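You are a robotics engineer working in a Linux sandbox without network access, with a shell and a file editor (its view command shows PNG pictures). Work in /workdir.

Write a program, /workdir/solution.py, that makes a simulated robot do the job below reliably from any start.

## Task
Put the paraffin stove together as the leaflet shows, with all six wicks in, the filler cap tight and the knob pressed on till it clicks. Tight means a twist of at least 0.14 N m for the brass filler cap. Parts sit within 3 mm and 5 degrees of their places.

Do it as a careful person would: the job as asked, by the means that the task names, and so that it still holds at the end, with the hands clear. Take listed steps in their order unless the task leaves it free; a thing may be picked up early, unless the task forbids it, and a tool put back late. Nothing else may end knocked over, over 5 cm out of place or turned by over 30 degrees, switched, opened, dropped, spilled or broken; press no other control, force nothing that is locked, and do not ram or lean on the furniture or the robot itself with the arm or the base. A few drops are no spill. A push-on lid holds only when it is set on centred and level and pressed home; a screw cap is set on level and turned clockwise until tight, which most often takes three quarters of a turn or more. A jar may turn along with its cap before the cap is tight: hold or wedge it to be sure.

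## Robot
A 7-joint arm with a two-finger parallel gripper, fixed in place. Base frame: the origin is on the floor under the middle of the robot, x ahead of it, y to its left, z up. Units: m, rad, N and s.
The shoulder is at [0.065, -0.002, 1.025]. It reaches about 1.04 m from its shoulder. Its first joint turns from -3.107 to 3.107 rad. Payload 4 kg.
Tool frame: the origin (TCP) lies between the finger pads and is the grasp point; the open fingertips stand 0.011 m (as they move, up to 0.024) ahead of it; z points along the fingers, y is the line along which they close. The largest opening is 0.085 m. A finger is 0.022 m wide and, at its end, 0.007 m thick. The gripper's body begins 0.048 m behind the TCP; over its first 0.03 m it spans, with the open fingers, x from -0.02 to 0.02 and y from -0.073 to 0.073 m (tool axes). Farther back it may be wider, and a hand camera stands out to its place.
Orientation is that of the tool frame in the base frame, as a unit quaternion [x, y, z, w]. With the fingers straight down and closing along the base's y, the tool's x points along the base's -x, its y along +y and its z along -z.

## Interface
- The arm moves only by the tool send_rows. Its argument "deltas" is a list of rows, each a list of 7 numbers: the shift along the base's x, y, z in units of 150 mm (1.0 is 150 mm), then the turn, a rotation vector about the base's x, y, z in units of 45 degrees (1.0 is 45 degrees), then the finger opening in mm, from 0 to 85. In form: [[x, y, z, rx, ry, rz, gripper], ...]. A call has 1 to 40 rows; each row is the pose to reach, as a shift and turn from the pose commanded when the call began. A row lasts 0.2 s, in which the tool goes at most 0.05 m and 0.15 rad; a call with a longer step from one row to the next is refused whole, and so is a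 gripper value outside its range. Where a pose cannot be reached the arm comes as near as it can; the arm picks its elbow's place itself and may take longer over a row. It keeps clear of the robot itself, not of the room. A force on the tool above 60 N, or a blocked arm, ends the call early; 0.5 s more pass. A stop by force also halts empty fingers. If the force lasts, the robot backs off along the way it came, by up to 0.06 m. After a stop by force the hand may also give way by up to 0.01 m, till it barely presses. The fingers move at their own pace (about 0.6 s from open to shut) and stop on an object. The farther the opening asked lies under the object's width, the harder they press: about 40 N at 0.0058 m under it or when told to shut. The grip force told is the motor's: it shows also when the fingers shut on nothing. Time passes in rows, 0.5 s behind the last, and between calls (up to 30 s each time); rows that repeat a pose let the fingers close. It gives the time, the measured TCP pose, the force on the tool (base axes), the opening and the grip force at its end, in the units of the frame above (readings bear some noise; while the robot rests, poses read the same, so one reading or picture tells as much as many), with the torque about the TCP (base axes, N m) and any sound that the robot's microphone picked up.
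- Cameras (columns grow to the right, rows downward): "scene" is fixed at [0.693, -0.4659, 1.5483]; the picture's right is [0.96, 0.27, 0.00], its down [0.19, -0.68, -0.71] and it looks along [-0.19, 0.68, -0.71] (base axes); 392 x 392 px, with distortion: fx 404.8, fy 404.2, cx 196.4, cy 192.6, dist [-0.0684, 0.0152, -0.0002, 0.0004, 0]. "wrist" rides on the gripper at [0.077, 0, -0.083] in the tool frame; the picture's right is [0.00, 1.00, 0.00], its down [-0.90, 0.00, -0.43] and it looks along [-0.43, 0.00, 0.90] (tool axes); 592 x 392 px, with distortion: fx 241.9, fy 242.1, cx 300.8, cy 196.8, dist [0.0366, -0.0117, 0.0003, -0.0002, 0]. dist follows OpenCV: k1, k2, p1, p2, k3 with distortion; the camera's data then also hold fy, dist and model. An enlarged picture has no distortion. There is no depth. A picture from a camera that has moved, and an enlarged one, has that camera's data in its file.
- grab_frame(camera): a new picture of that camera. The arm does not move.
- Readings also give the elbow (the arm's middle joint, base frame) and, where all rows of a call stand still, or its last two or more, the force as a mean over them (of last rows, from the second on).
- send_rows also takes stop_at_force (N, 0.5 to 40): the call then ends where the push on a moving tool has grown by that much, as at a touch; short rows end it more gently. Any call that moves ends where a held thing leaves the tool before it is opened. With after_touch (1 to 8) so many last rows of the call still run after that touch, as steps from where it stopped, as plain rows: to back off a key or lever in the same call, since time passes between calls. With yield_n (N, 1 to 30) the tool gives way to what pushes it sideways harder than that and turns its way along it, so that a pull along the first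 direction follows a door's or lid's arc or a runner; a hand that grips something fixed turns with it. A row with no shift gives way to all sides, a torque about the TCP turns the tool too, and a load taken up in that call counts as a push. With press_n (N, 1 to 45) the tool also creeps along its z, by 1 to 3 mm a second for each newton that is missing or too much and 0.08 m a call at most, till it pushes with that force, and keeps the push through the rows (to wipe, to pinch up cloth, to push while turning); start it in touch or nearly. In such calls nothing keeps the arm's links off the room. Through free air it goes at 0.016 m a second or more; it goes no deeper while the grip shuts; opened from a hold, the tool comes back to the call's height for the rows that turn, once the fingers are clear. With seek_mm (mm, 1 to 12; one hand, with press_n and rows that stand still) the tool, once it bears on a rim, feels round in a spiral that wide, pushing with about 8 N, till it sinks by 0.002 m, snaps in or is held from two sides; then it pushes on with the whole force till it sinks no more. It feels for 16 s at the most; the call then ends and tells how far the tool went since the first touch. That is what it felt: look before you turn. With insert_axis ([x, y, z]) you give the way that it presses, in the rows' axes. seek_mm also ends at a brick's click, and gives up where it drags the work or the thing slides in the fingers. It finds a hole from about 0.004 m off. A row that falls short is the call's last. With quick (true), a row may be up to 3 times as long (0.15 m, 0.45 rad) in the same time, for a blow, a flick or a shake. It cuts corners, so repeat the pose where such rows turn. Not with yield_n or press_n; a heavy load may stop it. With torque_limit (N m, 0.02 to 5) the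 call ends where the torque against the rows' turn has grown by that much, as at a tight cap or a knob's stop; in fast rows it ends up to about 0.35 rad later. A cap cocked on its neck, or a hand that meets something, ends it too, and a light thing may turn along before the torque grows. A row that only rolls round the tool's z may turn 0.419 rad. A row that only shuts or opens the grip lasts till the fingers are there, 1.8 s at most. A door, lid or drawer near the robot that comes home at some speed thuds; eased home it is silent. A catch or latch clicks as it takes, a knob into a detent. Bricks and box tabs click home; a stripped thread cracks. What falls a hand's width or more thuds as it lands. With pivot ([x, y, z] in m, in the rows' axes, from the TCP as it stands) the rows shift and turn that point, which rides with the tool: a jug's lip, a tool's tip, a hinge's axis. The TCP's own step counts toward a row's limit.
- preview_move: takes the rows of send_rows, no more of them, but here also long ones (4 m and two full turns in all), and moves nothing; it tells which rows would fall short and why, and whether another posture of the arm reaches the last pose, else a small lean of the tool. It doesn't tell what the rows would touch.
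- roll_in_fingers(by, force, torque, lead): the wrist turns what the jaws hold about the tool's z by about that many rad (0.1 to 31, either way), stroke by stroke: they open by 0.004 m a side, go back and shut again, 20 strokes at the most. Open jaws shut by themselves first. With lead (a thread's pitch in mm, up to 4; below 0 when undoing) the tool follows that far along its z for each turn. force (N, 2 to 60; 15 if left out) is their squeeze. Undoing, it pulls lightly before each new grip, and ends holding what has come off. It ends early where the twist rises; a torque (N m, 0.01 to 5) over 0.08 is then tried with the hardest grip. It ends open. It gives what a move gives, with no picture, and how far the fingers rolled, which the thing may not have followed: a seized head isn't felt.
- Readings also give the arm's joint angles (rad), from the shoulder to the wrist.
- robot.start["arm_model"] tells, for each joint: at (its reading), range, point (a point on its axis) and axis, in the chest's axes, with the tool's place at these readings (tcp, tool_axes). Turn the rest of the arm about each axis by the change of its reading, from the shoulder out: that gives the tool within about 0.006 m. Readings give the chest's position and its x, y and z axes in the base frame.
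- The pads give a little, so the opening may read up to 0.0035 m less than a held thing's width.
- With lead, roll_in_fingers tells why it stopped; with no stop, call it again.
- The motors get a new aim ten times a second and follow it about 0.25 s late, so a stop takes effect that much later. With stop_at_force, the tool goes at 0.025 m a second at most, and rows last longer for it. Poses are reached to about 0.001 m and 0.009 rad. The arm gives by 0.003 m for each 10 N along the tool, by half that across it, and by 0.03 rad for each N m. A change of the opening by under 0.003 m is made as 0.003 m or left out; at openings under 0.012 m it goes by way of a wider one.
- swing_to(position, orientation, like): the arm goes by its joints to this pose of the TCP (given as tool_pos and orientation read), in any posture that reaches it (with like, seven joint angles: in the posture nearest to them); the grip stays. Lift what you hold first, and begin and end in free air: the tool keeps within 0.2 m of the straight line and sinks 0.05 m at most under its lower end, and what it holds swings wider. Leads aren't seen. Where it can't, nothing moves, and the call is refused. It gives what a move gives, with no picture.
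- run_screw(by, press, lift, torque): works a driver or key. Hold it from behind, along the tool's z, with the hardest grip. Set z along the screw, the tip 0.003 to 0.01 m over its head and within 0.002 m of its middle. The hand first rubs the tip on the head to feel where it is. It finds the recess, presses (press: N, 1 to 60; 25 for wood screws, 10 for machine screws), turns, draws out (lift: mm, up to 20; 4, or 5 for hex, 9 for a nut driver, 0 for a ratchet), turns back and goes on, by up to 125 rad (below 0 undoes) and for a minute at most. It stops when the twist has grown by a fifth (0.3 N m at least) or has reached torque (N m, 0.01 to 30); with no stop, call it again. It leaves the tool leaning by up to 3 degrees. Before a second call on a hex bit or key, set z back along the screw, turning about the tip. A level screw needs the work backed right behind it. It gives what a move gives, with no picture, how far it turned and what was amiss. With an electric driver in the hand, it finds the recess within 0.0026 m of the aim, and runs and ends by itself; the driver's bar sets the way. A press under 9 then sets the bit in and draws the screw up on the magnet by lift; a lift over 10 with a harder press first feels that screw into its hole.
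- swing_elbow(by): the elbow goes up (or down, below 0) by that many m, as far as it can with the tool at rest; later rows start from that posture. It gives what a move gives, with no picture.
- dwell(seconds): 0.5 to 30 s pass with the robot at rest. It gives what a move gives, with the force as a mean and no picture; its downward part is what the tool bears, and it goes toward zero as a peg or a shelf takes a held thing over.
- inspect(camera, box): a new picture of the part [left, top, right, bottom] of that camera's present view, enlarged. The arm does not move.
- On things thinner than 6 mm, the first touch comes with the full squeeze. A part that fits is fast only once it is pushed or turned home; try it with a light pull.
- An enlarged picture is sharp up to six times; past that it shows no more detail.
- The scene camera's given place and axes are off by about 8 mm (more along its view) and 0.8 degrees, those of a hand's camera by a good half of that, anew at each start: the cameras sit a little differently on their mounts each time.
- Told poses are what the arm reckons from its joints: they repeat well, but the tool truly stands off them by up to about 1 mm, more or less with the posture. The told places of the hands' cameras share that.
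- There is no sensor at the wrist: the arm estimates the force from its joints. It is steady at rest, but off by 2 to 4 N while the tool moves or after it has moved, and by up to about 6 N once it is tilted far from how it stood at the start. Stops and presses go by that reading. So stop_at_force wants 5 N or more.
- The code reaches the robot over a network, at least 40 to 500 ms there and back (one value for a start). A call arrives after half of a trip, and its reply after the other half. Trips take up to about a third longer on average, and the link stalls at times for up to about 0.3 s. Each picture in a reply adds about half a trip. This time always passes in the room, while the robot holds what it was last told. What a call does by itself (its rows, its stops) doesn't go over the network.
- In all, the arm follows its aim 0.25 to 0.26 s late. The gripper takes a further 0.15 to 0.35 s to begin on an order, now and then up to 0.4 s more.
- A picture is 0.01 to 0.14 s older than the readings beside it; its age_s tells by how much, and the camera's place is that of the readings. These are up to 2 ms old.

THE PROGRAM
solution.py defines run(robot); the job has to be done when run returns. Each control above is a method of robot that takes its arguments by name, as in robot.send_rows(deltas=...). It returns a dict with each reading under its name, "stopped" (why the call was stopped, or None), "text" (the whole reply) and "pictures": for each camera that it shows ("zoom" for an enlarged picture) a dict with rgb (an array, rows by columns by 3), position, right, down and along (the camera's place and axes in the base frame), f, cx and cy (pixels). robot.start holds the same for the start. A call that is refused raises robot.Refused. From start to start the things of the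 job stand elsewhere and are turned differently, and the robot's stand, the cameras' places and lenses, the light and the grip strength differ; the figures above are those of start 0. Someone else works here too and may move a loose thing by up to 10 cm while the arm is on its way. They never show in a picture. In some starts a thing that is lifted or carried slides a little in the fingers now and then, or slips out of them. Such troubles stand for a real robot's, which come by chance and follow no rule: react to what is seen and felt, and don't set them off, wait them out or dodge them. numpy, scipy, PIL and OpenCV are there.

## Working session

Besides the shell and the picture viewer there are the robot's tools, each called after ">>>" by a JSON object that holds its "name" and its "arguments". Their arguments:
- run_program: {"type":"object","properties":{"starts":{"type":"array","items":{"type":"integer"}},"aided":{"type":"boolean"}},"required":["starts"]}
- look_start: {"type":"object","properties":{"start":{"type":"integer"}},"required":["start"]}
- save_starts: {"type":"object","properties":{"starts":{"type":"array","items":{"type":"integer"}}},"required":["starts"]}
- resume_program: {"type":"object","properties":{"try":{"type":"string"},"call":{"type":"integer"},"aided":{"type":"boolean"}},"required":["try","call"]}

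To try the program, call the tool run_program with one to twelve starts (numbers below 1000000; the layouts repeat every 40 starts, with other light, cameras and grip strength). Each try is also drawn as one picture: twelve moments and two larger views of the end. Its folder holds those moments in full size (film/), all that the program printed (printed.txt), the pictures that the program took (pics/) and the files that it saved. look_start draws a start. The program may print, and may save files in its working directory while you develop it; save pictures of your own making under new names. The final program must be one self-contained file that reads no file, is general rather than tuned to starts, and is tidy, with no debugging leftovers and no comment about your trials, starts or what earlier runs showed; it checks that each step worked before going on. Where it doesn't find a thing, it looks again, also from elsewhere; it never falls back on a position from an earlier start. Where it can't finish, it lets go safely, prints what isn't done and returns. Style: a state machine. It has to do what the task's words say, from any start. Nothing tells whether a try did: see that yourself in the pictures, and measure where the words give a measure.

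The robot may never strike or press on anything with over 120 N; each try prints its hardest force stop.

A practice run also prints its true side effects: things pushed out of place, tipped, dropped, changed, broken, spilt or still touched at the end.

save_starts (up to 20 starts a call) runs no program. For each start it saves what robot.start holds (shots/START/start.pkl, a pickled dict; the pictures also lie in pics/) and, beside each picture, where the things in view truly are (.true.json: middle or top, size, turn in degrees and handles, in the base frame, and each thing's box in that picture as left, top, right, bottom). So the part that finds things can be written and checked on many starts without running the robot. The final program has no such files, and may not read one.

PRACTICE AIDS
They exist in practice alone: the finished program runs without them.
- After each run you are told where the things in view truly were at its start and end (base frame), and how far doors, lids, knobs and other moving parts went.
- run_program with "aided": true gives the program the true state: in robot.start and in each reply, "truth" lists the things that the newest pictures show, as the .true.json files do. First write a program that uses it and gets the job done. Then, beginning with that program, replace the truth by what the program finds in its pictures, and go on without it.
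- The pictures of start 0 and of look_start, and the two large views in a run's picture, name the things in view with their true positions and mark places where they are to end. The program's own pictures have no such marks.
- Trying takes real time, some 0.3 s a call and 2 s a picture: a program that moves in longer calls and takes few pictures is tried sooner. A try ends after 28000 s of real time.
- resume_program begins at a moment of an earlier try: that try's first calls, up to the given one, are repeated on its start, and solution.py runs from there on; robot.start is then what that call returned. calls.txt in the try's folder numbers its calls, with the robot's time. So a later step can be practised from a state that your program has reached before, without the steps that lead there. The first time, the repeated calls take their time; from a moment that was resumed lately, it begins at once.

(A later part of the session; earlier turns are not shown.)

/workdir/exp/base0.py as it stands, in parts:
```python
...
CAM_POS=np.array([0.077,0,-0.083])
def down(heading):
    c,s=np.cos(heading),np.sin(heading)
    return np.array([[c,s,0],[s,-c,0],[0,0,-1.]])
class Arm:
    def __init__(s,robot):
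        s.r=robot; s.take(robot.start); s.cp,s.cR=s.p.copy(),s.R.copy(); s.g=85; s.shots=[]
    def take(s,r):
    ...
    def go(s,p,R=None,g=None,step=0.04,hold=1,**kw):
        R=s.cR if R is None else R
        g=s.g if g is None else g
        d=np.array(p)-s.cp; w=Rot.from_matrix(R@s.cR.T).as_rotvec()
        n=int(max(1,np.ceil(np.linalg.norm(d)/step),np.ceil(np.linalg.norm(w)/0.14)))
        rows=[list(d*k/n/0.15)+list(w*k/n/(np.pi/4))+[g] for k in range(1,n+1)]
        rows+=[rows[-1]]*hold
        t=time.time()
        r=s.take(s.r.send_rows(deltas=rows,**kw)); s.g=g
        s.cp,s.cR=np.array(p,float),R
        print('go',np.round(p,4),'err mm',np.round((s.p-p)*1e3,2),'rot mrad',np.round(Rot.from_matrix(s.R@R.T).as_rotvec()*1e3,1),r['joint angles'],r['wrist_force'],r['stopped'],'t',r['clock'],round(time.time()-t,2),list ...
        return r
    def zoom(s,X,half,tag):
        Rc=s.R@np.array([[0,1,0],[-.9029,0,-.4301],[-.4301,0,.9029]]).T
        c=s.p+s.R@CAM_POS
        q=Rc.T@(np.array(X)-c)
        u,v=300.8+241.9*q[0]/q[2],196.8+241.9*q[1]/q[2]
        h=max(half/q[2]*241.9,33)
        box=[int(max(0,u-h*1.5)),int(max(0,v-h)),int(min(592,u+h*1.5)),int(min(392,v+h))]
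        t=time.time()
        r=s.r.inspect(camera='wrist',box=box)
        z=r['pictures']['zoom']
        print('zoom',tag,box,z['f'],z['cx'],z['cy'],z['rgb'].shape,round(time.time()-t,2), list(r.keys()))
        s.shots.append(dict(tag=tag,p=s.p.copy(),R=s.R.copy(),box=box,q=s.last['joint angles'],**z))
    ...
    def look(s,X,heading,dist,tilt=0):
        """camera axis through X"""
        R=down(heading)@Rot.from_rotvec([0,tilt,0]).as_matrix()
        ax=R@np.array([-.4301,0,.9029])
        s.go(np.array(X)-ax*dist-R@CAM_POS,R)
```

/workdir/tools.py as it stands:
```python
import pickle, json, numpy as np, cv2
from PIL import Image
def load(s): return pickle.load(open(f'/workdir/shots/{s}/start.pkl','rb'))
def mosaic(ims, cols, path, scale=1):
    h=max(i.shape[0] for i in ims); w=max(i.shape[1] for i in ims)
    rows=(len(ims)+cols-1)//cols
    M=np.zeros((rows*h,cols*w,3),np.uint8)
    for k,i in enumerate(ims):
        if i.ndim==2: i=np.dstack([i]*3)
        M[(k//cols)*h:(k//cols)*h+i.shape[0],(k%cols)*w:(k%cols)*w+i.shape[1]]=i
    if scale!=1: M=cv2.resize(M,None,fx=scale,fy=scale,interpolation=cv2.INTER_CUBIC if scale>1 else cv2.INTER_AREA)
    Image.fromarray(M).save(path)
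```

View /workdir/tmp/m.png

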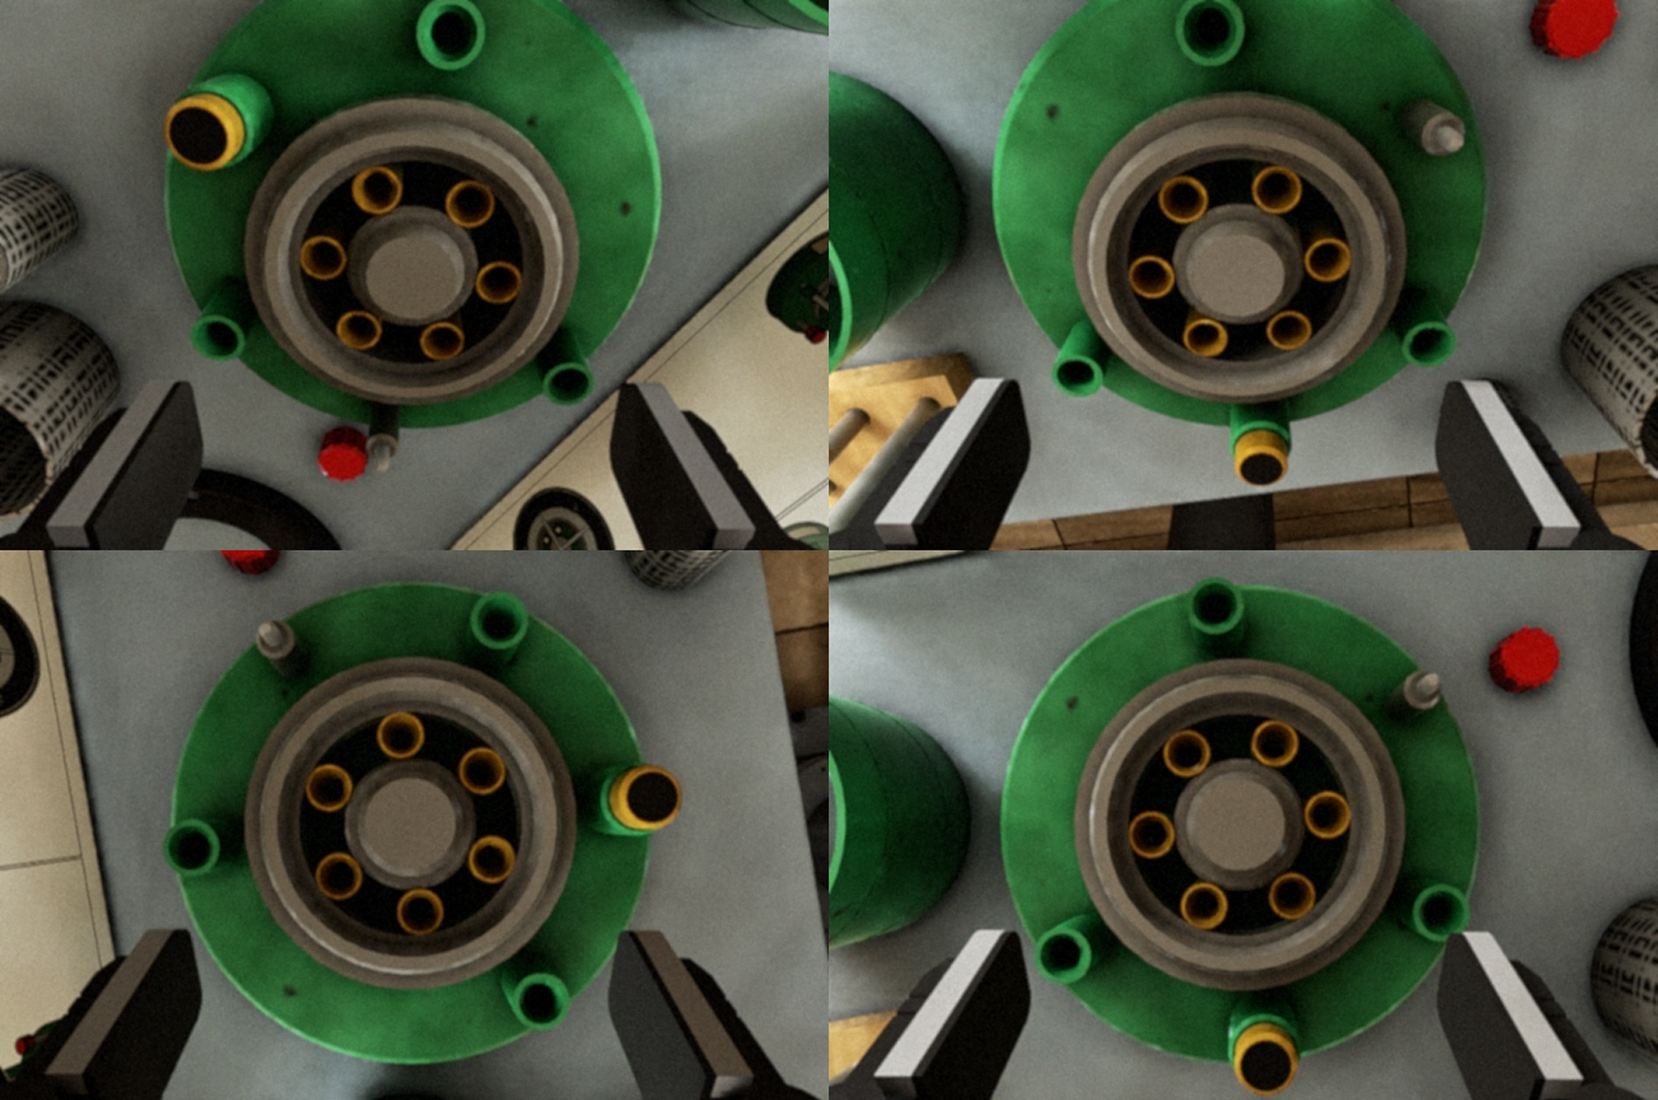

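View /workdir/tmp/m2.png

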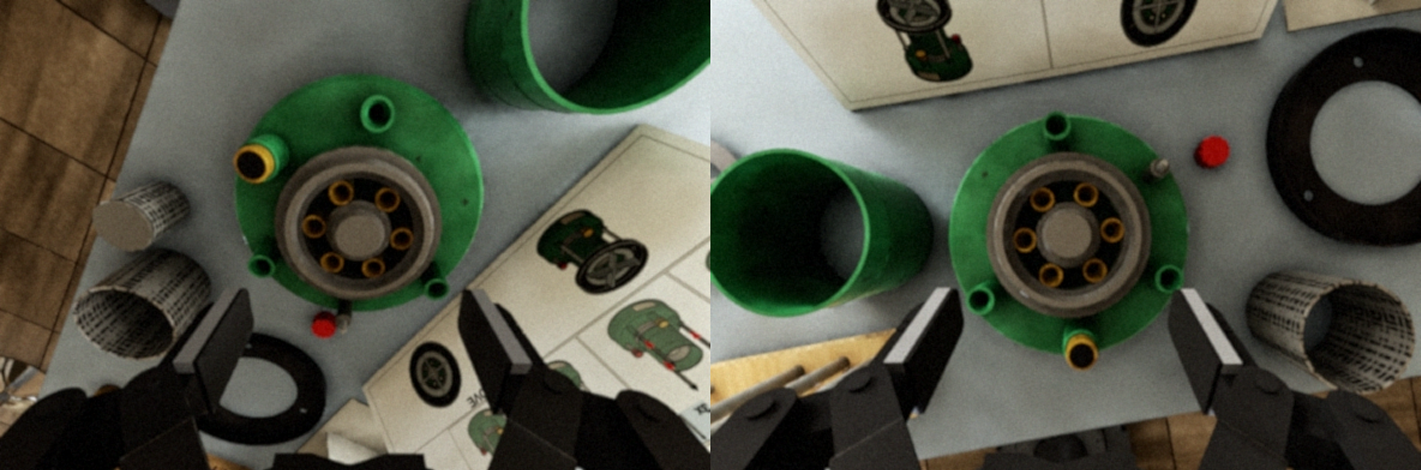

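```bash
cd /workdir; sed -i "s/,round(time.time()-t,2), list(r.keys()))/)/; s/        print('zoom'.*/        pass/; s/        print('go',/        if s.verbose: print('go',/; s/s.shots=\[\]/s.shots=[]; s.verbose=False/" exp/base0.py
cat exp/base0.py > solution.py; cat >> solution.py <<'EOF'
def run(robot):
    a=Arm(robot)
    T=np.array([0.576,0.366,0.83]); rad=np.radians
    def at(r,ang,z): return np.array([T[0]+r*np.cos(rad(ang-48)),T[1]+r*np.sin(rad(ang-48)),z])
    a.go([0.4,0.3,1.1],down(np.radians(170)))
    def visit(tag,X,half,views,dist):
        a.go([a.cp[0],a.cp[1],max(a.cp[2],1.0)])
        for k,(h,tilt) in enumerate(views):
            if k==0:
                R=down(rad(h))@Rot.from_rotvec([0,tilt,0]).as_matrix()
                q=np.array(X)-R@np.array([-.4301,0,.9029])*dist-R@CAM_POS
                a.go([q[0],q[1],max(q[2],1.0)],R)
            a.look(X,rad(h),dist,tilt)
            a.zoom(X,half,tag)
    visit('spindle',at(0.083,30,0.83),0.022,[(170,0),(80,0),(-10,0),(-100,0),(-100,-.4),(-30,-.4),(0,.44)],0.16)
    visit('neck',at(0.083,-90,0.83),0.025,[(-100,0),(-100,-.5),(0,0),(90,0),(170,0),(170,-.5)],0.16)
    visit('burner',T,0.05,[(170,-.4),(170,0),(80,0),(-10,0),(-100,0),(-100,-.4),(0,.44)],0.17)
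    visit('knob',[0.707,0.327,0.75],0.03,[(-10,0),(-90,0),(-90,-.3)],0.19)
    visit('cap',[0.799,-0.022,0.75],0.025,[(-90,0),(-150,-.4),(0,0)],0.16)
    visit('ring',[0.828,0.17,0.75],0.11,[(-20,0),(-90,0),(-120,-.4),(-20,.44)],0.22)
    visit('outer',[0.641,0.137,0.79],0.06,[(-20,0),(-110,0),(-110,-.4),(-20,.44)],0.2)
    visit('inner',[0.55,0.174,0.78],0.045,[(-20,0),(-110,0),(-110,-.4),(-20,.44)],0.2)
    visit('chimney',[0.463,0.529,0.81],0.08,[(20,0),(110,0),(110,-.4),(20,.44)],0.24)
    visit('pan',[0.38,0.693,0.76],0.08,[(20,0),(110,0),(130,-.4),(60,.44)],0.2)
    visit('leg',[0.356,0.47,0.88],0.05,[(140,0),(200,0),(200,-.5),(60,0),(60,.44)],0.16)
    visit('wick',[0.265,0.498,0.79],0.04,[(130,0),(200,0),(200,-.4)],0.24)
    a.go([0.3,0.4,1.15],down(np.radians(125)))
    pickle.dump(a.shots,open('shots.pkl','wb'))
EOF
```

```text
(no output)
```

>>> {"name": "run_program", "arguments": {"starts": [0]}}

```text
start 0: the program crashed; ended at 186 s after 123 calls; force stops 1, the hardest at 60 N; side effects: none; picture: runs/005_start0/film.png
truly, at the start (base frame, m): stove tank middle [0.576, 0.366, 0.79], turned -48.0 degrees; cotton wick middle [0.235, 0.527, 0.772], turned -44.0 degrees; cotton wick middle [0.265, 0.498, 0.772], turned -44.0 degrees; cotton wick middle [0.295, 0.468, 0.772], turned -44.0 degrees; cotton wick middle [0.325, 0.439, 0.772], turned -44.0 degrees; cotton wick middle [0.355, 0.41, 0.772], turned -44.0 degrees; cotton wick middle [0.265, 0.558, 0.772], turned -44.0 degrees; stove leg middle [0.326, 0.5, 0.818], turned -44.0 degrees; stove leg middle [0.356, 0.47, 0.818], turned -44.0 degrees; stove leg middle [0.386, 0.441, 0.818], turned -44.0 degrees; inner burner sleeve middle [0.55, 0.174, 0.77], turned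 -64.0 degrees; outer burner sleeve middle [0.641, 0.137, 0.775], turned -44.0 degrees; green chimney middle [0.463, 0.529, 0.787], turned -43.0 degrees; black top ring middle [0.828, 0.17, 0.748], turned -44.0 degrees; pan support middle [0.38, 0.693, 0.755], turned 145.0 degrees; brass filler cap middle [0.799, -0.022, 0.748], turned 68.0 degrees
truly, at the end (base frame, m): stove tank middle [0.576, 0.366, 0.79], turned -48.0 degrees; cotton wick middle [0.249, 0.469, 0.772], turned -31.0 degrees; cotton wick middle [0.278, 0.439, 0.772], turned -38.0 degrees; cotton wick middle [0.307, 0.408, 0.772], turned -44.0 degrees; cotton wick middle [0.336, 0.378, 0.772], turned -43.0 degrees; cotton wick middle [0.252, 0.53, 0.772], turned -38.0 degrees; stove leg middle [0.304, 0.466, 0.819], turned -33.0 degrees; stove leg middle [0.338, 0.431, 0.818], turned -61.0 degrees; stove leg middle [0.368, 0.402, 0.818], turned -42.0 degrees; inner burner sleeve middle [0.55, 0.174, 0.77], turned -64.0 degrees; outer burner sleeve middle [0.641, 0.137, 0.775], turned -44.0 degrees; green chimney middle [0.463, 0.529, 0.787], turned -43.0 degrees; black top ring middle [0.828, 0.17, 0.748], turned -44.0 degrees; pan support middle [0.38, 0.693, 0.755], turned 145.0 degrees; brass filler cap middle [0.799, -0.022, 0.748], turned 68.0 degrees; red wick knob middle [0.725, 0.298, 0.749], turned 135.0 degrees
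Traceback (most recent call last):
  File "solution.py", line 70, in run
    visit('leg',[0.356,0.47,0.88],0.05,[(140,0),(200,0),(200,-.5),(60,0),(60,.44)],0.16)
    ~~~~~^^^^^^^^^^^^^^^^^^^^^^^^^^^^^^^^^^^^^^^^^^^^^^^^^^^^^^^^^^^^^^^^^^^^^^^^^^^^^^^
  File "solution.py", line 59, in visit
    a.zoom(X,half,tag)
    ~~~~~~^^^^^^^^^^^^
  File "solution.py", line 34, in zoom
    r=s.r.inspect(camera='wrist',box=box)
Refused: -101 is not a number from 0 to 392
```

```bash
cd /workdir; tail -22 runs/005_start0/calls.txt | tr '\n' ';'; ls runs/005_start0/pics | wc -l; ls runs/005_start0/pics/*.png | tail -3; cat runs/005_start0/pics/001_zoom.json; cat >> tools.py <<'EOF'
import glob
def pics(run, kind='zoom'):
    out=[]
    for f in sorted(glob.glob(f'/workdir/runs/{run}/pics/*_{kind}.png')):
        d=json.load(open(f[:-4]+'.json')); d['rgb']=np.array(Image.open(f).convert('RGB')); d['file']=f
        out.append(d)
    return out
EOF
python3 -c "
from tools import *
z=pics('005_start0')
print(len(z)); print([np.round(a['position'],2).tolist() for a in z[-8:]])
mosaic([a['rgb'][:,100:492] for a in z[:12]],4,'tmp/m.png',1)
"
```

```text
101 151.7 s inspect;102 156.6 s send_rows;103 156.8 s inspect;104 158.1 s send_rows;105 160.1 s send_rows;106 161.8 s send_rows;107 161.9 s inspect;108 165.2 s send_rows;109 165.4 s inspect;110 167.1 s send_rows;111 167.3 s inspect;112 170.4 s send_rows;113 170.6 s inspect;114 172.3 s send_rows;115 175.4 s send_rows;116 176.7 s send_rows;117 176.8 s inspect;118 179.3 s send_rows;119 179.5 s inspect;120 181.4 s send_rows;121 181.6 s inspect;122 186.1 s send_rows;102
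runs/005_start0/pics/144_zoom.png
runs/005_start0/pics/146_zoom.png
runs/005_start0/pics/148_zoom.png
49
[[0.38, 0.37, 1.02], [0.39, 0.56, 0.94], [0.28, 0.61, 0.94], [0.22, 0.65, 0.89], [0.31, 0.53, 0.96], [0.24, 0.35, 1.02], [0.22, 0.29, 1.02], [0.16, 0.27, 0.97]]cat: runs/005_start0/pics/001_zoom.json: No such file or directory
```

View /workdir/runs/005_start0/film.png

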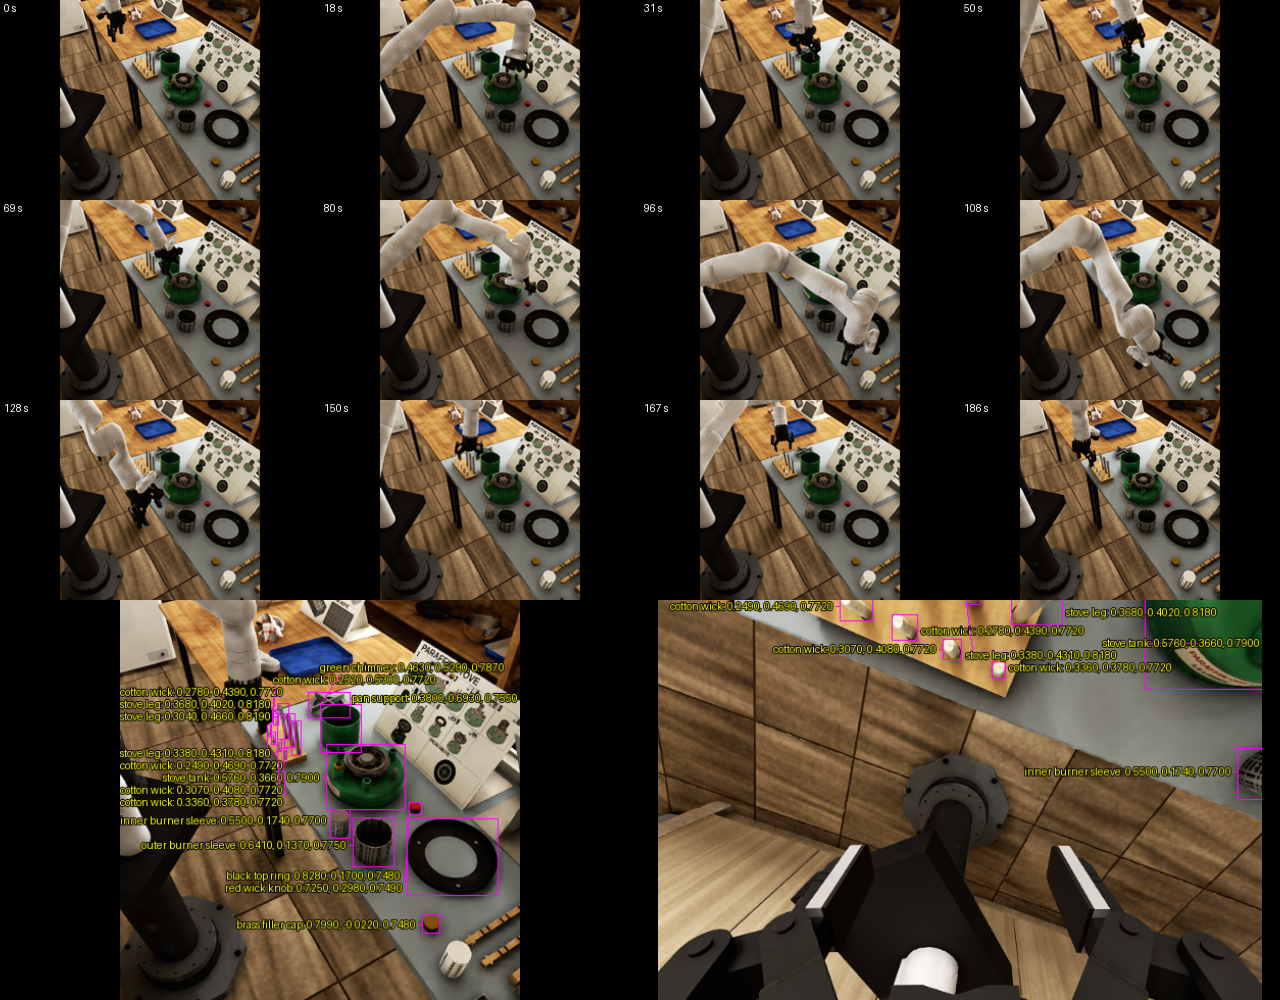

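View /workdir/tmp/m.png

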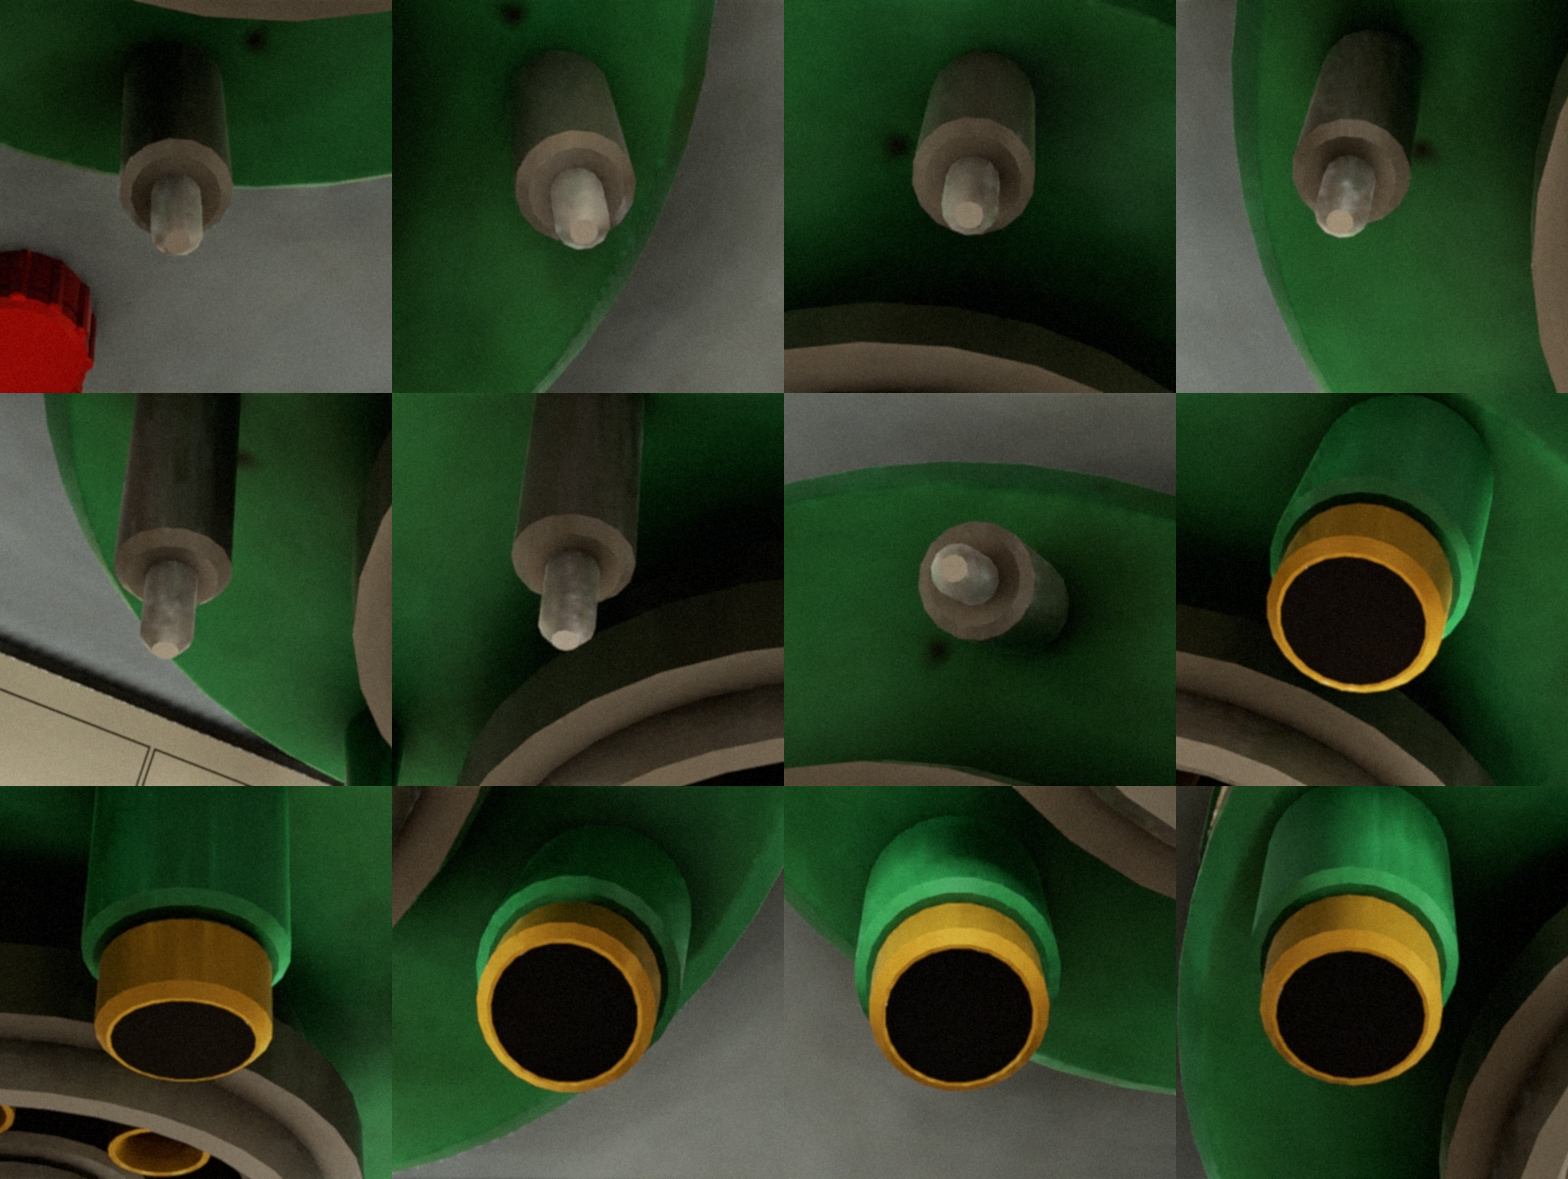

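```bash
cd /workdir; python3 -c "
from tools import *
z=pics('005_start0')
mosaic([z[i]['rgb'] for i in [13,14,18,20,22,23,26,27,28]],3,'tmp/m.png',0.9)
mosaic([z[i]['rgb'] for i in [30,32,34,36,38,41,42,44,46]],3,'tmp/m2.png',0.9)
"
```

```text
(no output)
```

View /workdir/tmp/m.png

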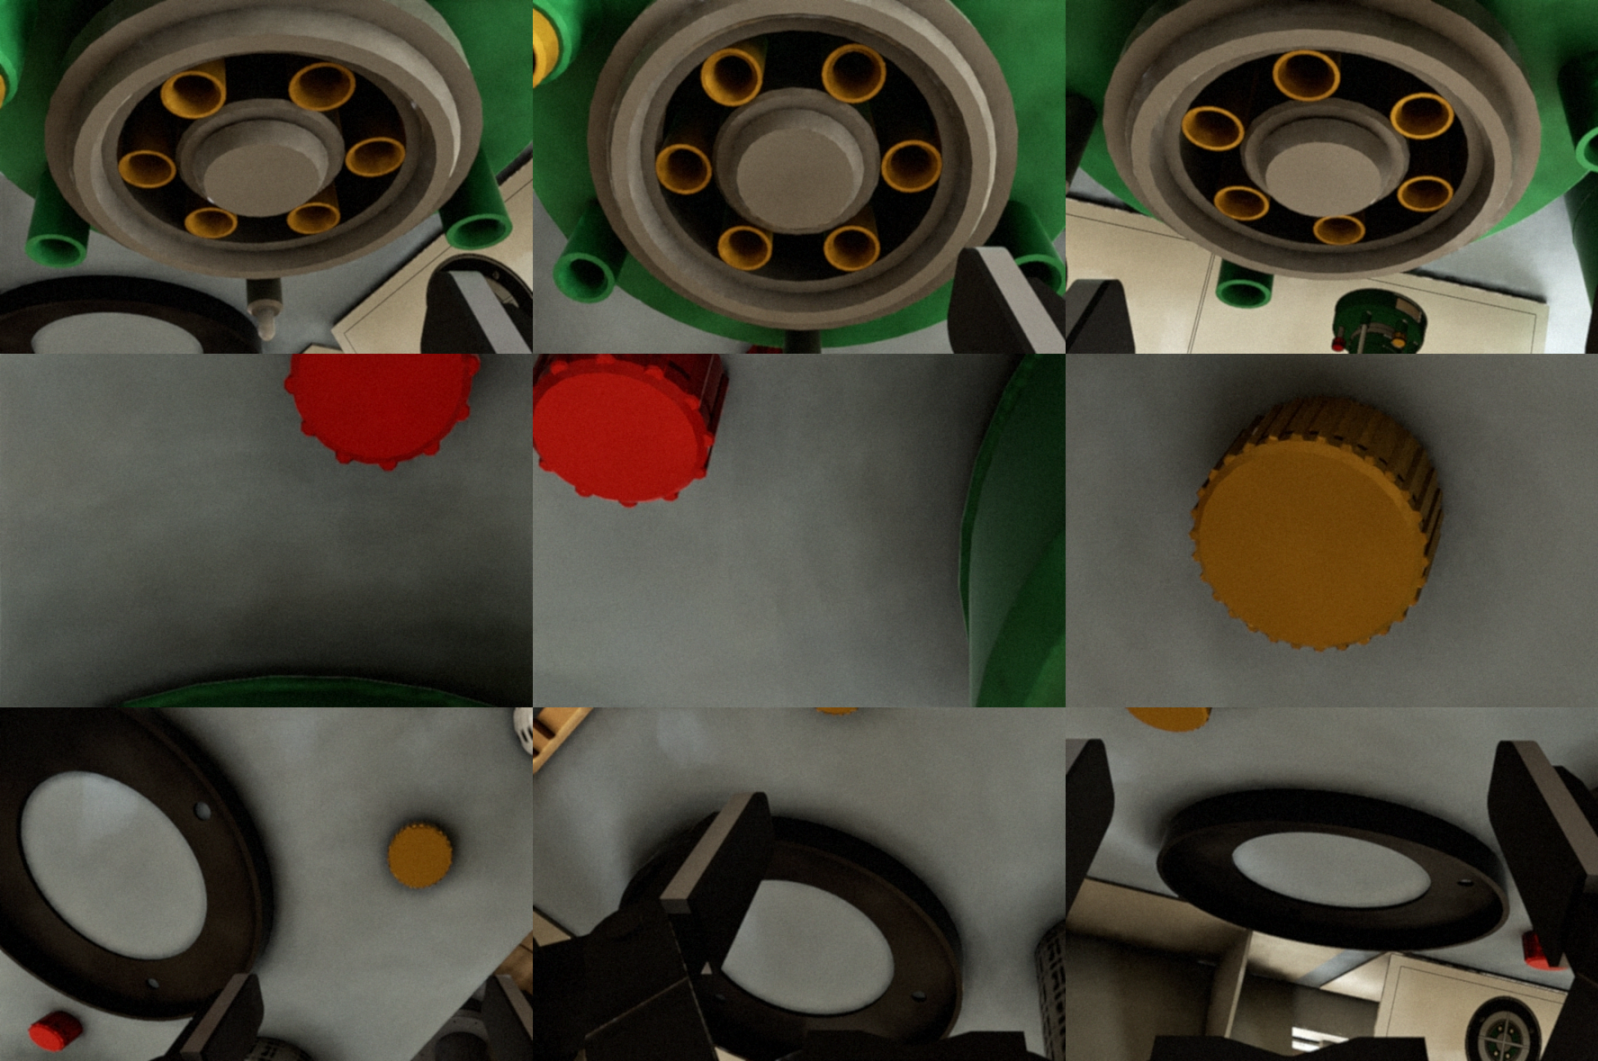

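View /workdir/tmp/m2.png

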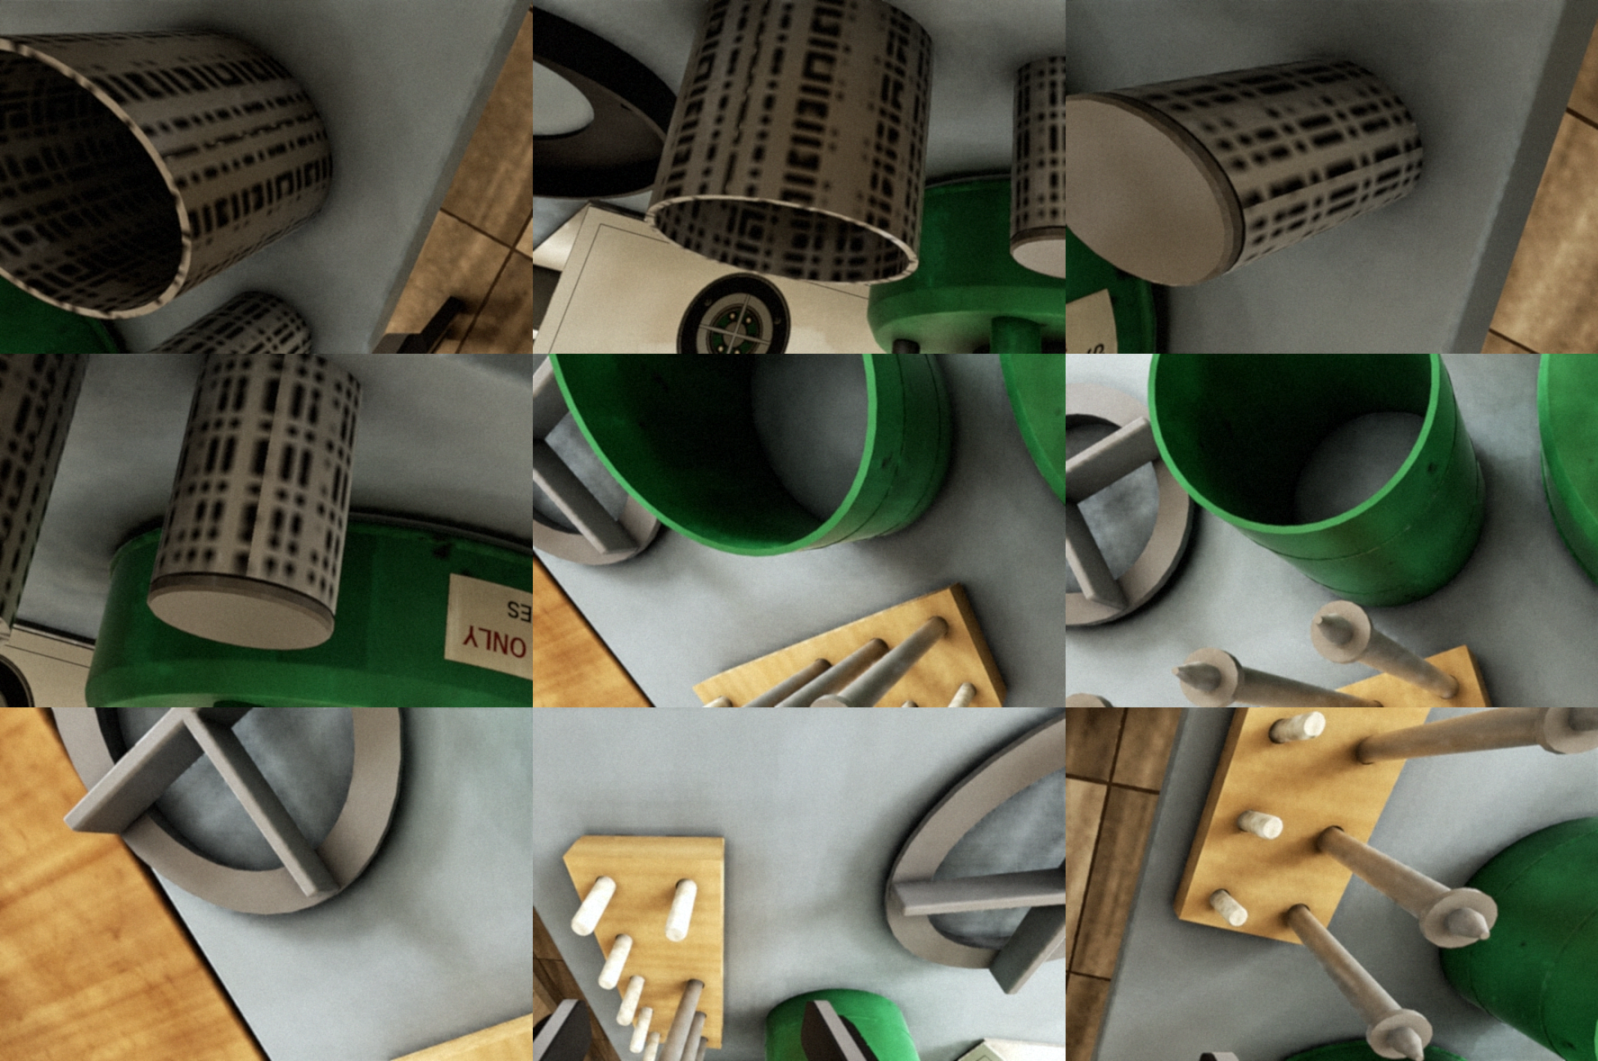

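```bash
cd /workdir; mkdir -p src; cat > src/a_head.py <<'EOF'
import cv2
import numpy as np
from scipy import ndimage
from scipy.optimize import least_squares
from scipy.spatial.transform import Rotation

MM = 0.001
UP = np.array([0.0, 0.0, 1.0])
SHOULDER = np.array([0.065, -0.002, 1.025])
EOF
cat > src/b_geom.py <<'EOF'


# ---------------------------------------------------------------- geometry

def unit(v):
    v = np.asarray(v, float)
    return v / np.maximum(np.linalg.norm(v, axis=-1, keepdims=True), 1e-12)


def turn(rotvec):
    return Rotation.from_rotvec(rotvec).as_matrix()


def rotvec_of(matrix):
    return Rotation.from_matrix(matrix).as_rotvec()


def wrap(angle, period=2 * np.pi):
    return (angle + period / 2) % period - period / 2


def ray_at(angle):
    """Level unit vector with that compass angle."""
    return np.array([np.cos(angle), np.sin(angle), 0.0])


def angle_of(v):
    return float(np.arctan2(v[1], v[0]))


def flat_distance(a, b):
    return float(np.hypot(a[0] - b[0], a[1] - b[1]))


def at_height(p, z):
    return np.array([p[0], p[1], z], float)


def turn_between(a, b):
    """The shortest turn that takes direction a to direction b."""
    a, b = unit(a), unit(b)
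    axis = np.cross(a, b)
    return turn(unit(axis) * np.arctan2(np.linalg.norm(axis), a @ b))


def hand_down(heading, pitch=0.0):
    """Fingers down with the camera toward heading; pitch swings the fingers toward the camera's side."""
    c, s = np.cos(heading), np.sin(heading)
    return np.array([[c, s, 0], [s, -c, 0], [0, 0, -1.0]]) @ turn([0, pitch, 0])


def heading_of(axes):
    return angle_of(axes[:, 1]) + np.pi / 2


def azimuth_of(p):
    return angle_of(np.asarray(p) - SHOULDER)
EOF
cat > exp/vis0.py <<'EOF'
import sys; sys.path.insert(0,'/workdir')
exec(open('/workdir/src/a_head.py').read()); exec(open('/workdir/src/b_geom.py').read())
from tools import *
class V:
    mount=np.zeros(7)
    def __init__(s,d):
        s.rgb=d['rgb']; s.f=d['f']; s.c=np.array([d['cx'],d['cy']]); s.C0=np.array(d['position']); 
        u,_,vt=np.linalg.svd(np.array([d['right'],d['down'],d['along']])); s.M0=u@vt
        im=cv2.GaussianBlur(s.rgb.astype(np.float32),(0,0),1.0)
        s.ch={'R':im[...,0],'G':im[...,1],'L':im.mean(2),'green':(im[...,1]-im[...,0])/(im.sum(2)+30)*400,'warm':(im[...,0]-im[...,2])/(im.sum(2)+30)*400}
    def pose(s,m=None):
        m=V.mount if m is None else m
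        return s.C0+s.M0.T@m[:3], turn(m[3:6])@s.M0, s.f*(1+m[6])
    def project(s,P,m=None):
        C,M,f=s.pose(m); q=(P-C)@M.T
        return q[...,:2]/q[...,2:]*f+s.c, q[...,2]/f
def circ(c,r,n=40):
    a=np.arange(n)*2*np.pi/n; N=np.c_[np.cos(a),np.sin(a),0*a]
    return c+r*N,N,np.c_[-N[:,1],N[:,0],0*a]
def match(v,P,N,T,ch,pol,w,m=None):
    uv,sc=v.project(P,m); t=unit(v.project(P+T*1e-4,m)[0]-uv); n=np.c_[t[:,1],-t[:,0]]
    n*=np.sign(((v.project(P+N*1e-4,m)[0]-uv)*n).sum(1))[:,None]
    wp=max(w/np.median(sc),2); k=np.arange(-wp-1,wp+1.01,0.5)
    S=uv[:,None]+k[None,:,None]*n[:,None]
    I=cv2.remap(v.ch[ch],S[...,0].astype(np.float32),S[...,1].astype(np.float32),cv2.INTER_LINEAR)
    g=(I[:,4:]-I[:,:-4])/2; g=g*pol if pol else abs(g); k=k[2:-2]
    j=np.clip((g*np.exp(-.5*(k/wp)**2)).argmax(1),1,len(k)-2); i=np.arange(len(j))
    for _ in range(3):
        j=np.clip(j+(g[i,j+1]>g[i,j]).astype(int)-(g[i,j-1]>g[i,j]),1,len(k)-2)
    a,b,c=g[i,j-1],g[i,j],g[i,j+1]
    off=k[j]+0.5*np.clip(0.5*(a-c)/np.minimum(a-2*b+c,-1e-6),-1,1)
    h,wd=v.rgb.shape[:2]
    ok=(b>1.5)&(b>=a)&(b>=c)&(S[...,0].min(1)>1)&(S[...,0].max(1)<wd-2)&(S[...,1].min(1)>1)&(S[...,1].max(1)<h-2)
    return uv+off[:,None]*n,n,ok*np.minimum(b/5,1)
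def fit(views,model,x,widths,mount=False,prior=None):
    x=np.array(x,float); nx=len(x)
    if mount: x=np.r_[x,V.mount]
    for w in widths:
        m=x[nx:] if mount else None
        ms=[[match(v,*c,w,m) for c in model(x[:nx])] for v in views]
        ms=[[np.concatenate(a) for a in zip(*mv)] for mv in ms]
        def res(x):
            P=np.concatenate([c[0] for c in model(x[:nx])]); out=[]
            for v,(e,n,wt) in zip(views,ms):
                uv,sc=v.project(P,x[nx:] if mount else None)
                out.append((((uv-e)*n).sum(1)*sc*wt)[wt>0])
            if prior: out.append(prior(x))
            return np.concatenate(out)
        r=least_squares(res,x,loss='cauchy',f_scale=w/4,x_scale=1e-3,max_nfev=15); x=r.x
    if mount: V.mount=x[nx:]
    return x[:nx],np.median(abs(r.fun))*1e3
def draw(v,cs,s=1):
    im=cv2.resize(v.rgb,None,fx=s,fy=s,interpolation=cv2.INTER_CUBIC)
    for c in cs:
        for u in v.project(c[0])[0]:
            cv2.circle(im,tuple(int(a) for a in np.round((u+.5)*s-.5)),1,(255,0,255),-1)
    return im
EOF
cat > exp/m1.py <<'EOF'
exec(open('/workdir/exp/vis0.py').read())
vs=[V(d) for d in pics('004_start0')]
T=np.array([.576,.366,0])
def ortho(v,c,z,half,res):
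    g=np.arange(-half,half,res); X,Y=np.meshgrid(g,-g)
    uv,_=v.project(np.dstack([X+c[0],Y+c[1],0*X+z]))
    return cv2.remap(v.rgb,uv[...,0].astype(np.float32),uv[...,1].astype(np.float32),cv2.INTER_LINEAR)
mosaic([ortho(vs[i],T,.825,.11,.0005) for i in (0,3,6,7,8,9)],3,'tmp/m.png')
EOF
python3 exp/m1.py
```

```text
(no output)
```

View /workdir/tmp/m.png

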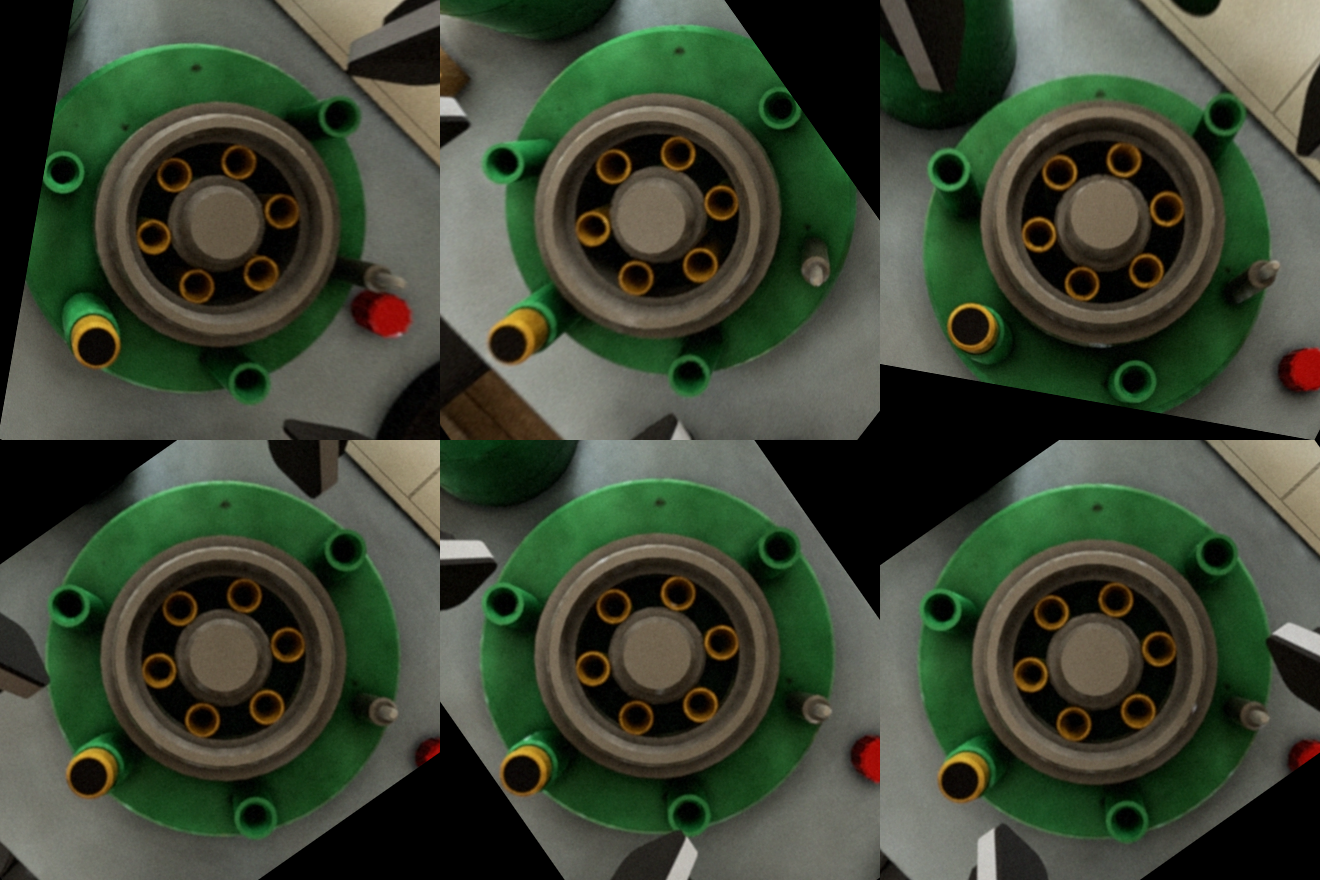

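```bash
cd /workdir; cat > exp/m1.py <<'EOF'
exec(open('/workdir/exp/vis0.py').read())
np.set_printoptions(precision=2,suppress=True,linewidth=200)
vs=[V(d) for d in pics('004_start0')]
z5=[V(d) for d in pics('005_start0')]
rad=np.radians
def model(x):
    c=np.array([x[0],x[1],0]); yaw=x[2]*10; cs=[]
    for k in range(6): cs.append((*circ(c+x[3]*ray_at(yaw+k*np.pi/3)+UP*x[4],x[5],16),'R',-1))
    for k in range(3):
        o=c+x[6]*ray_at(yaw+np.pi/2+k*2*np.pi/3)+UP*x[7]
        cs.append((*circ(o,x[8],24),'G',1))
    cs.append((*circ(c+x[9]*ray_at(yaw-np.pi/2)+UP*x[10],x[11],32),'R',1))
    return cs
x0=[.576,.366,rad(-48)/10,.033,.824,.0088,.082,.824,.007,.083,.84,.009]
x,e=fit(vs,model,x0,[.005,.004,.003,.002,.001,.001],mount=True,prior=lambda x:x[-1:]*1)
print(x*1e3,V.mount*1e3,e)
x,e=fit(vs+z5[7:20],model,x,[.002,.001,.001],mount=True,prior=lambda x:x[-1:]*1)
print(x*1e3,V.mount*1e3,e)
m0=V.mount.copy()
np.save('tmp/mount0.npy',m0); np.save('tmp/x0.npy',x)
# per-view shift
for v in vs+z5[7:20]:
    def mv(d):
        return [(c[0]+d,)+c[1:] for c in model(x)]
    d,e=fit([v],mv,[0,0,0],[.001,.0007]); print(d*1e3,round(e,3))
x2,e=fit(vs+z5[7:20],model,x,[.001,.001],mount=True)
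print(x2*1e3,V.mount*1e3,e)
V.mount=m0
mosaic([draw(v,model(x)) for v in (vs[0],vs[8],z5[13],z5[8])],2,'tmp/m.png')
EOF
python3 exp/m1.py
```

```text
[575.17 366.33 -46.85   0.13 830.42   0.03   0.35 830.43   0.03   0.5  830.47   0.04] [  -0.42    0.18  209.18 -227.33 -782.41  260.21    0.  ] 0.11130030556536277Traceback (most recent call last):
  File "/workdir/exp/m1.py", line 17, in <module>
    x,e=fit(vs+z5[7:20],model,x,[.002,.001,.001],mount=True,prior=lambda x:x[-1:]*1)
        ~~~^^^^^^^^^^^^^^^^^^^^^^^^^^^^^^^^^^^^^^^^^^^^^^^^^^^^^^^^^^^^^^^^^^^^^^^^^
  File "<string>", line 40, in fit
  File "<string>", line 25, in match
cv2.error: OpenCV(4.12.0) /io/opencv/modules/imgproc/src/imgwarp.cpp:1713: error: (-215:Assertion failed) dst.cols < SHRT_MAX && dst.rows < SHRT_MAX && src.cols < SHRT_MAX && src.rows < SHRT_MAX in function 'remap'
```

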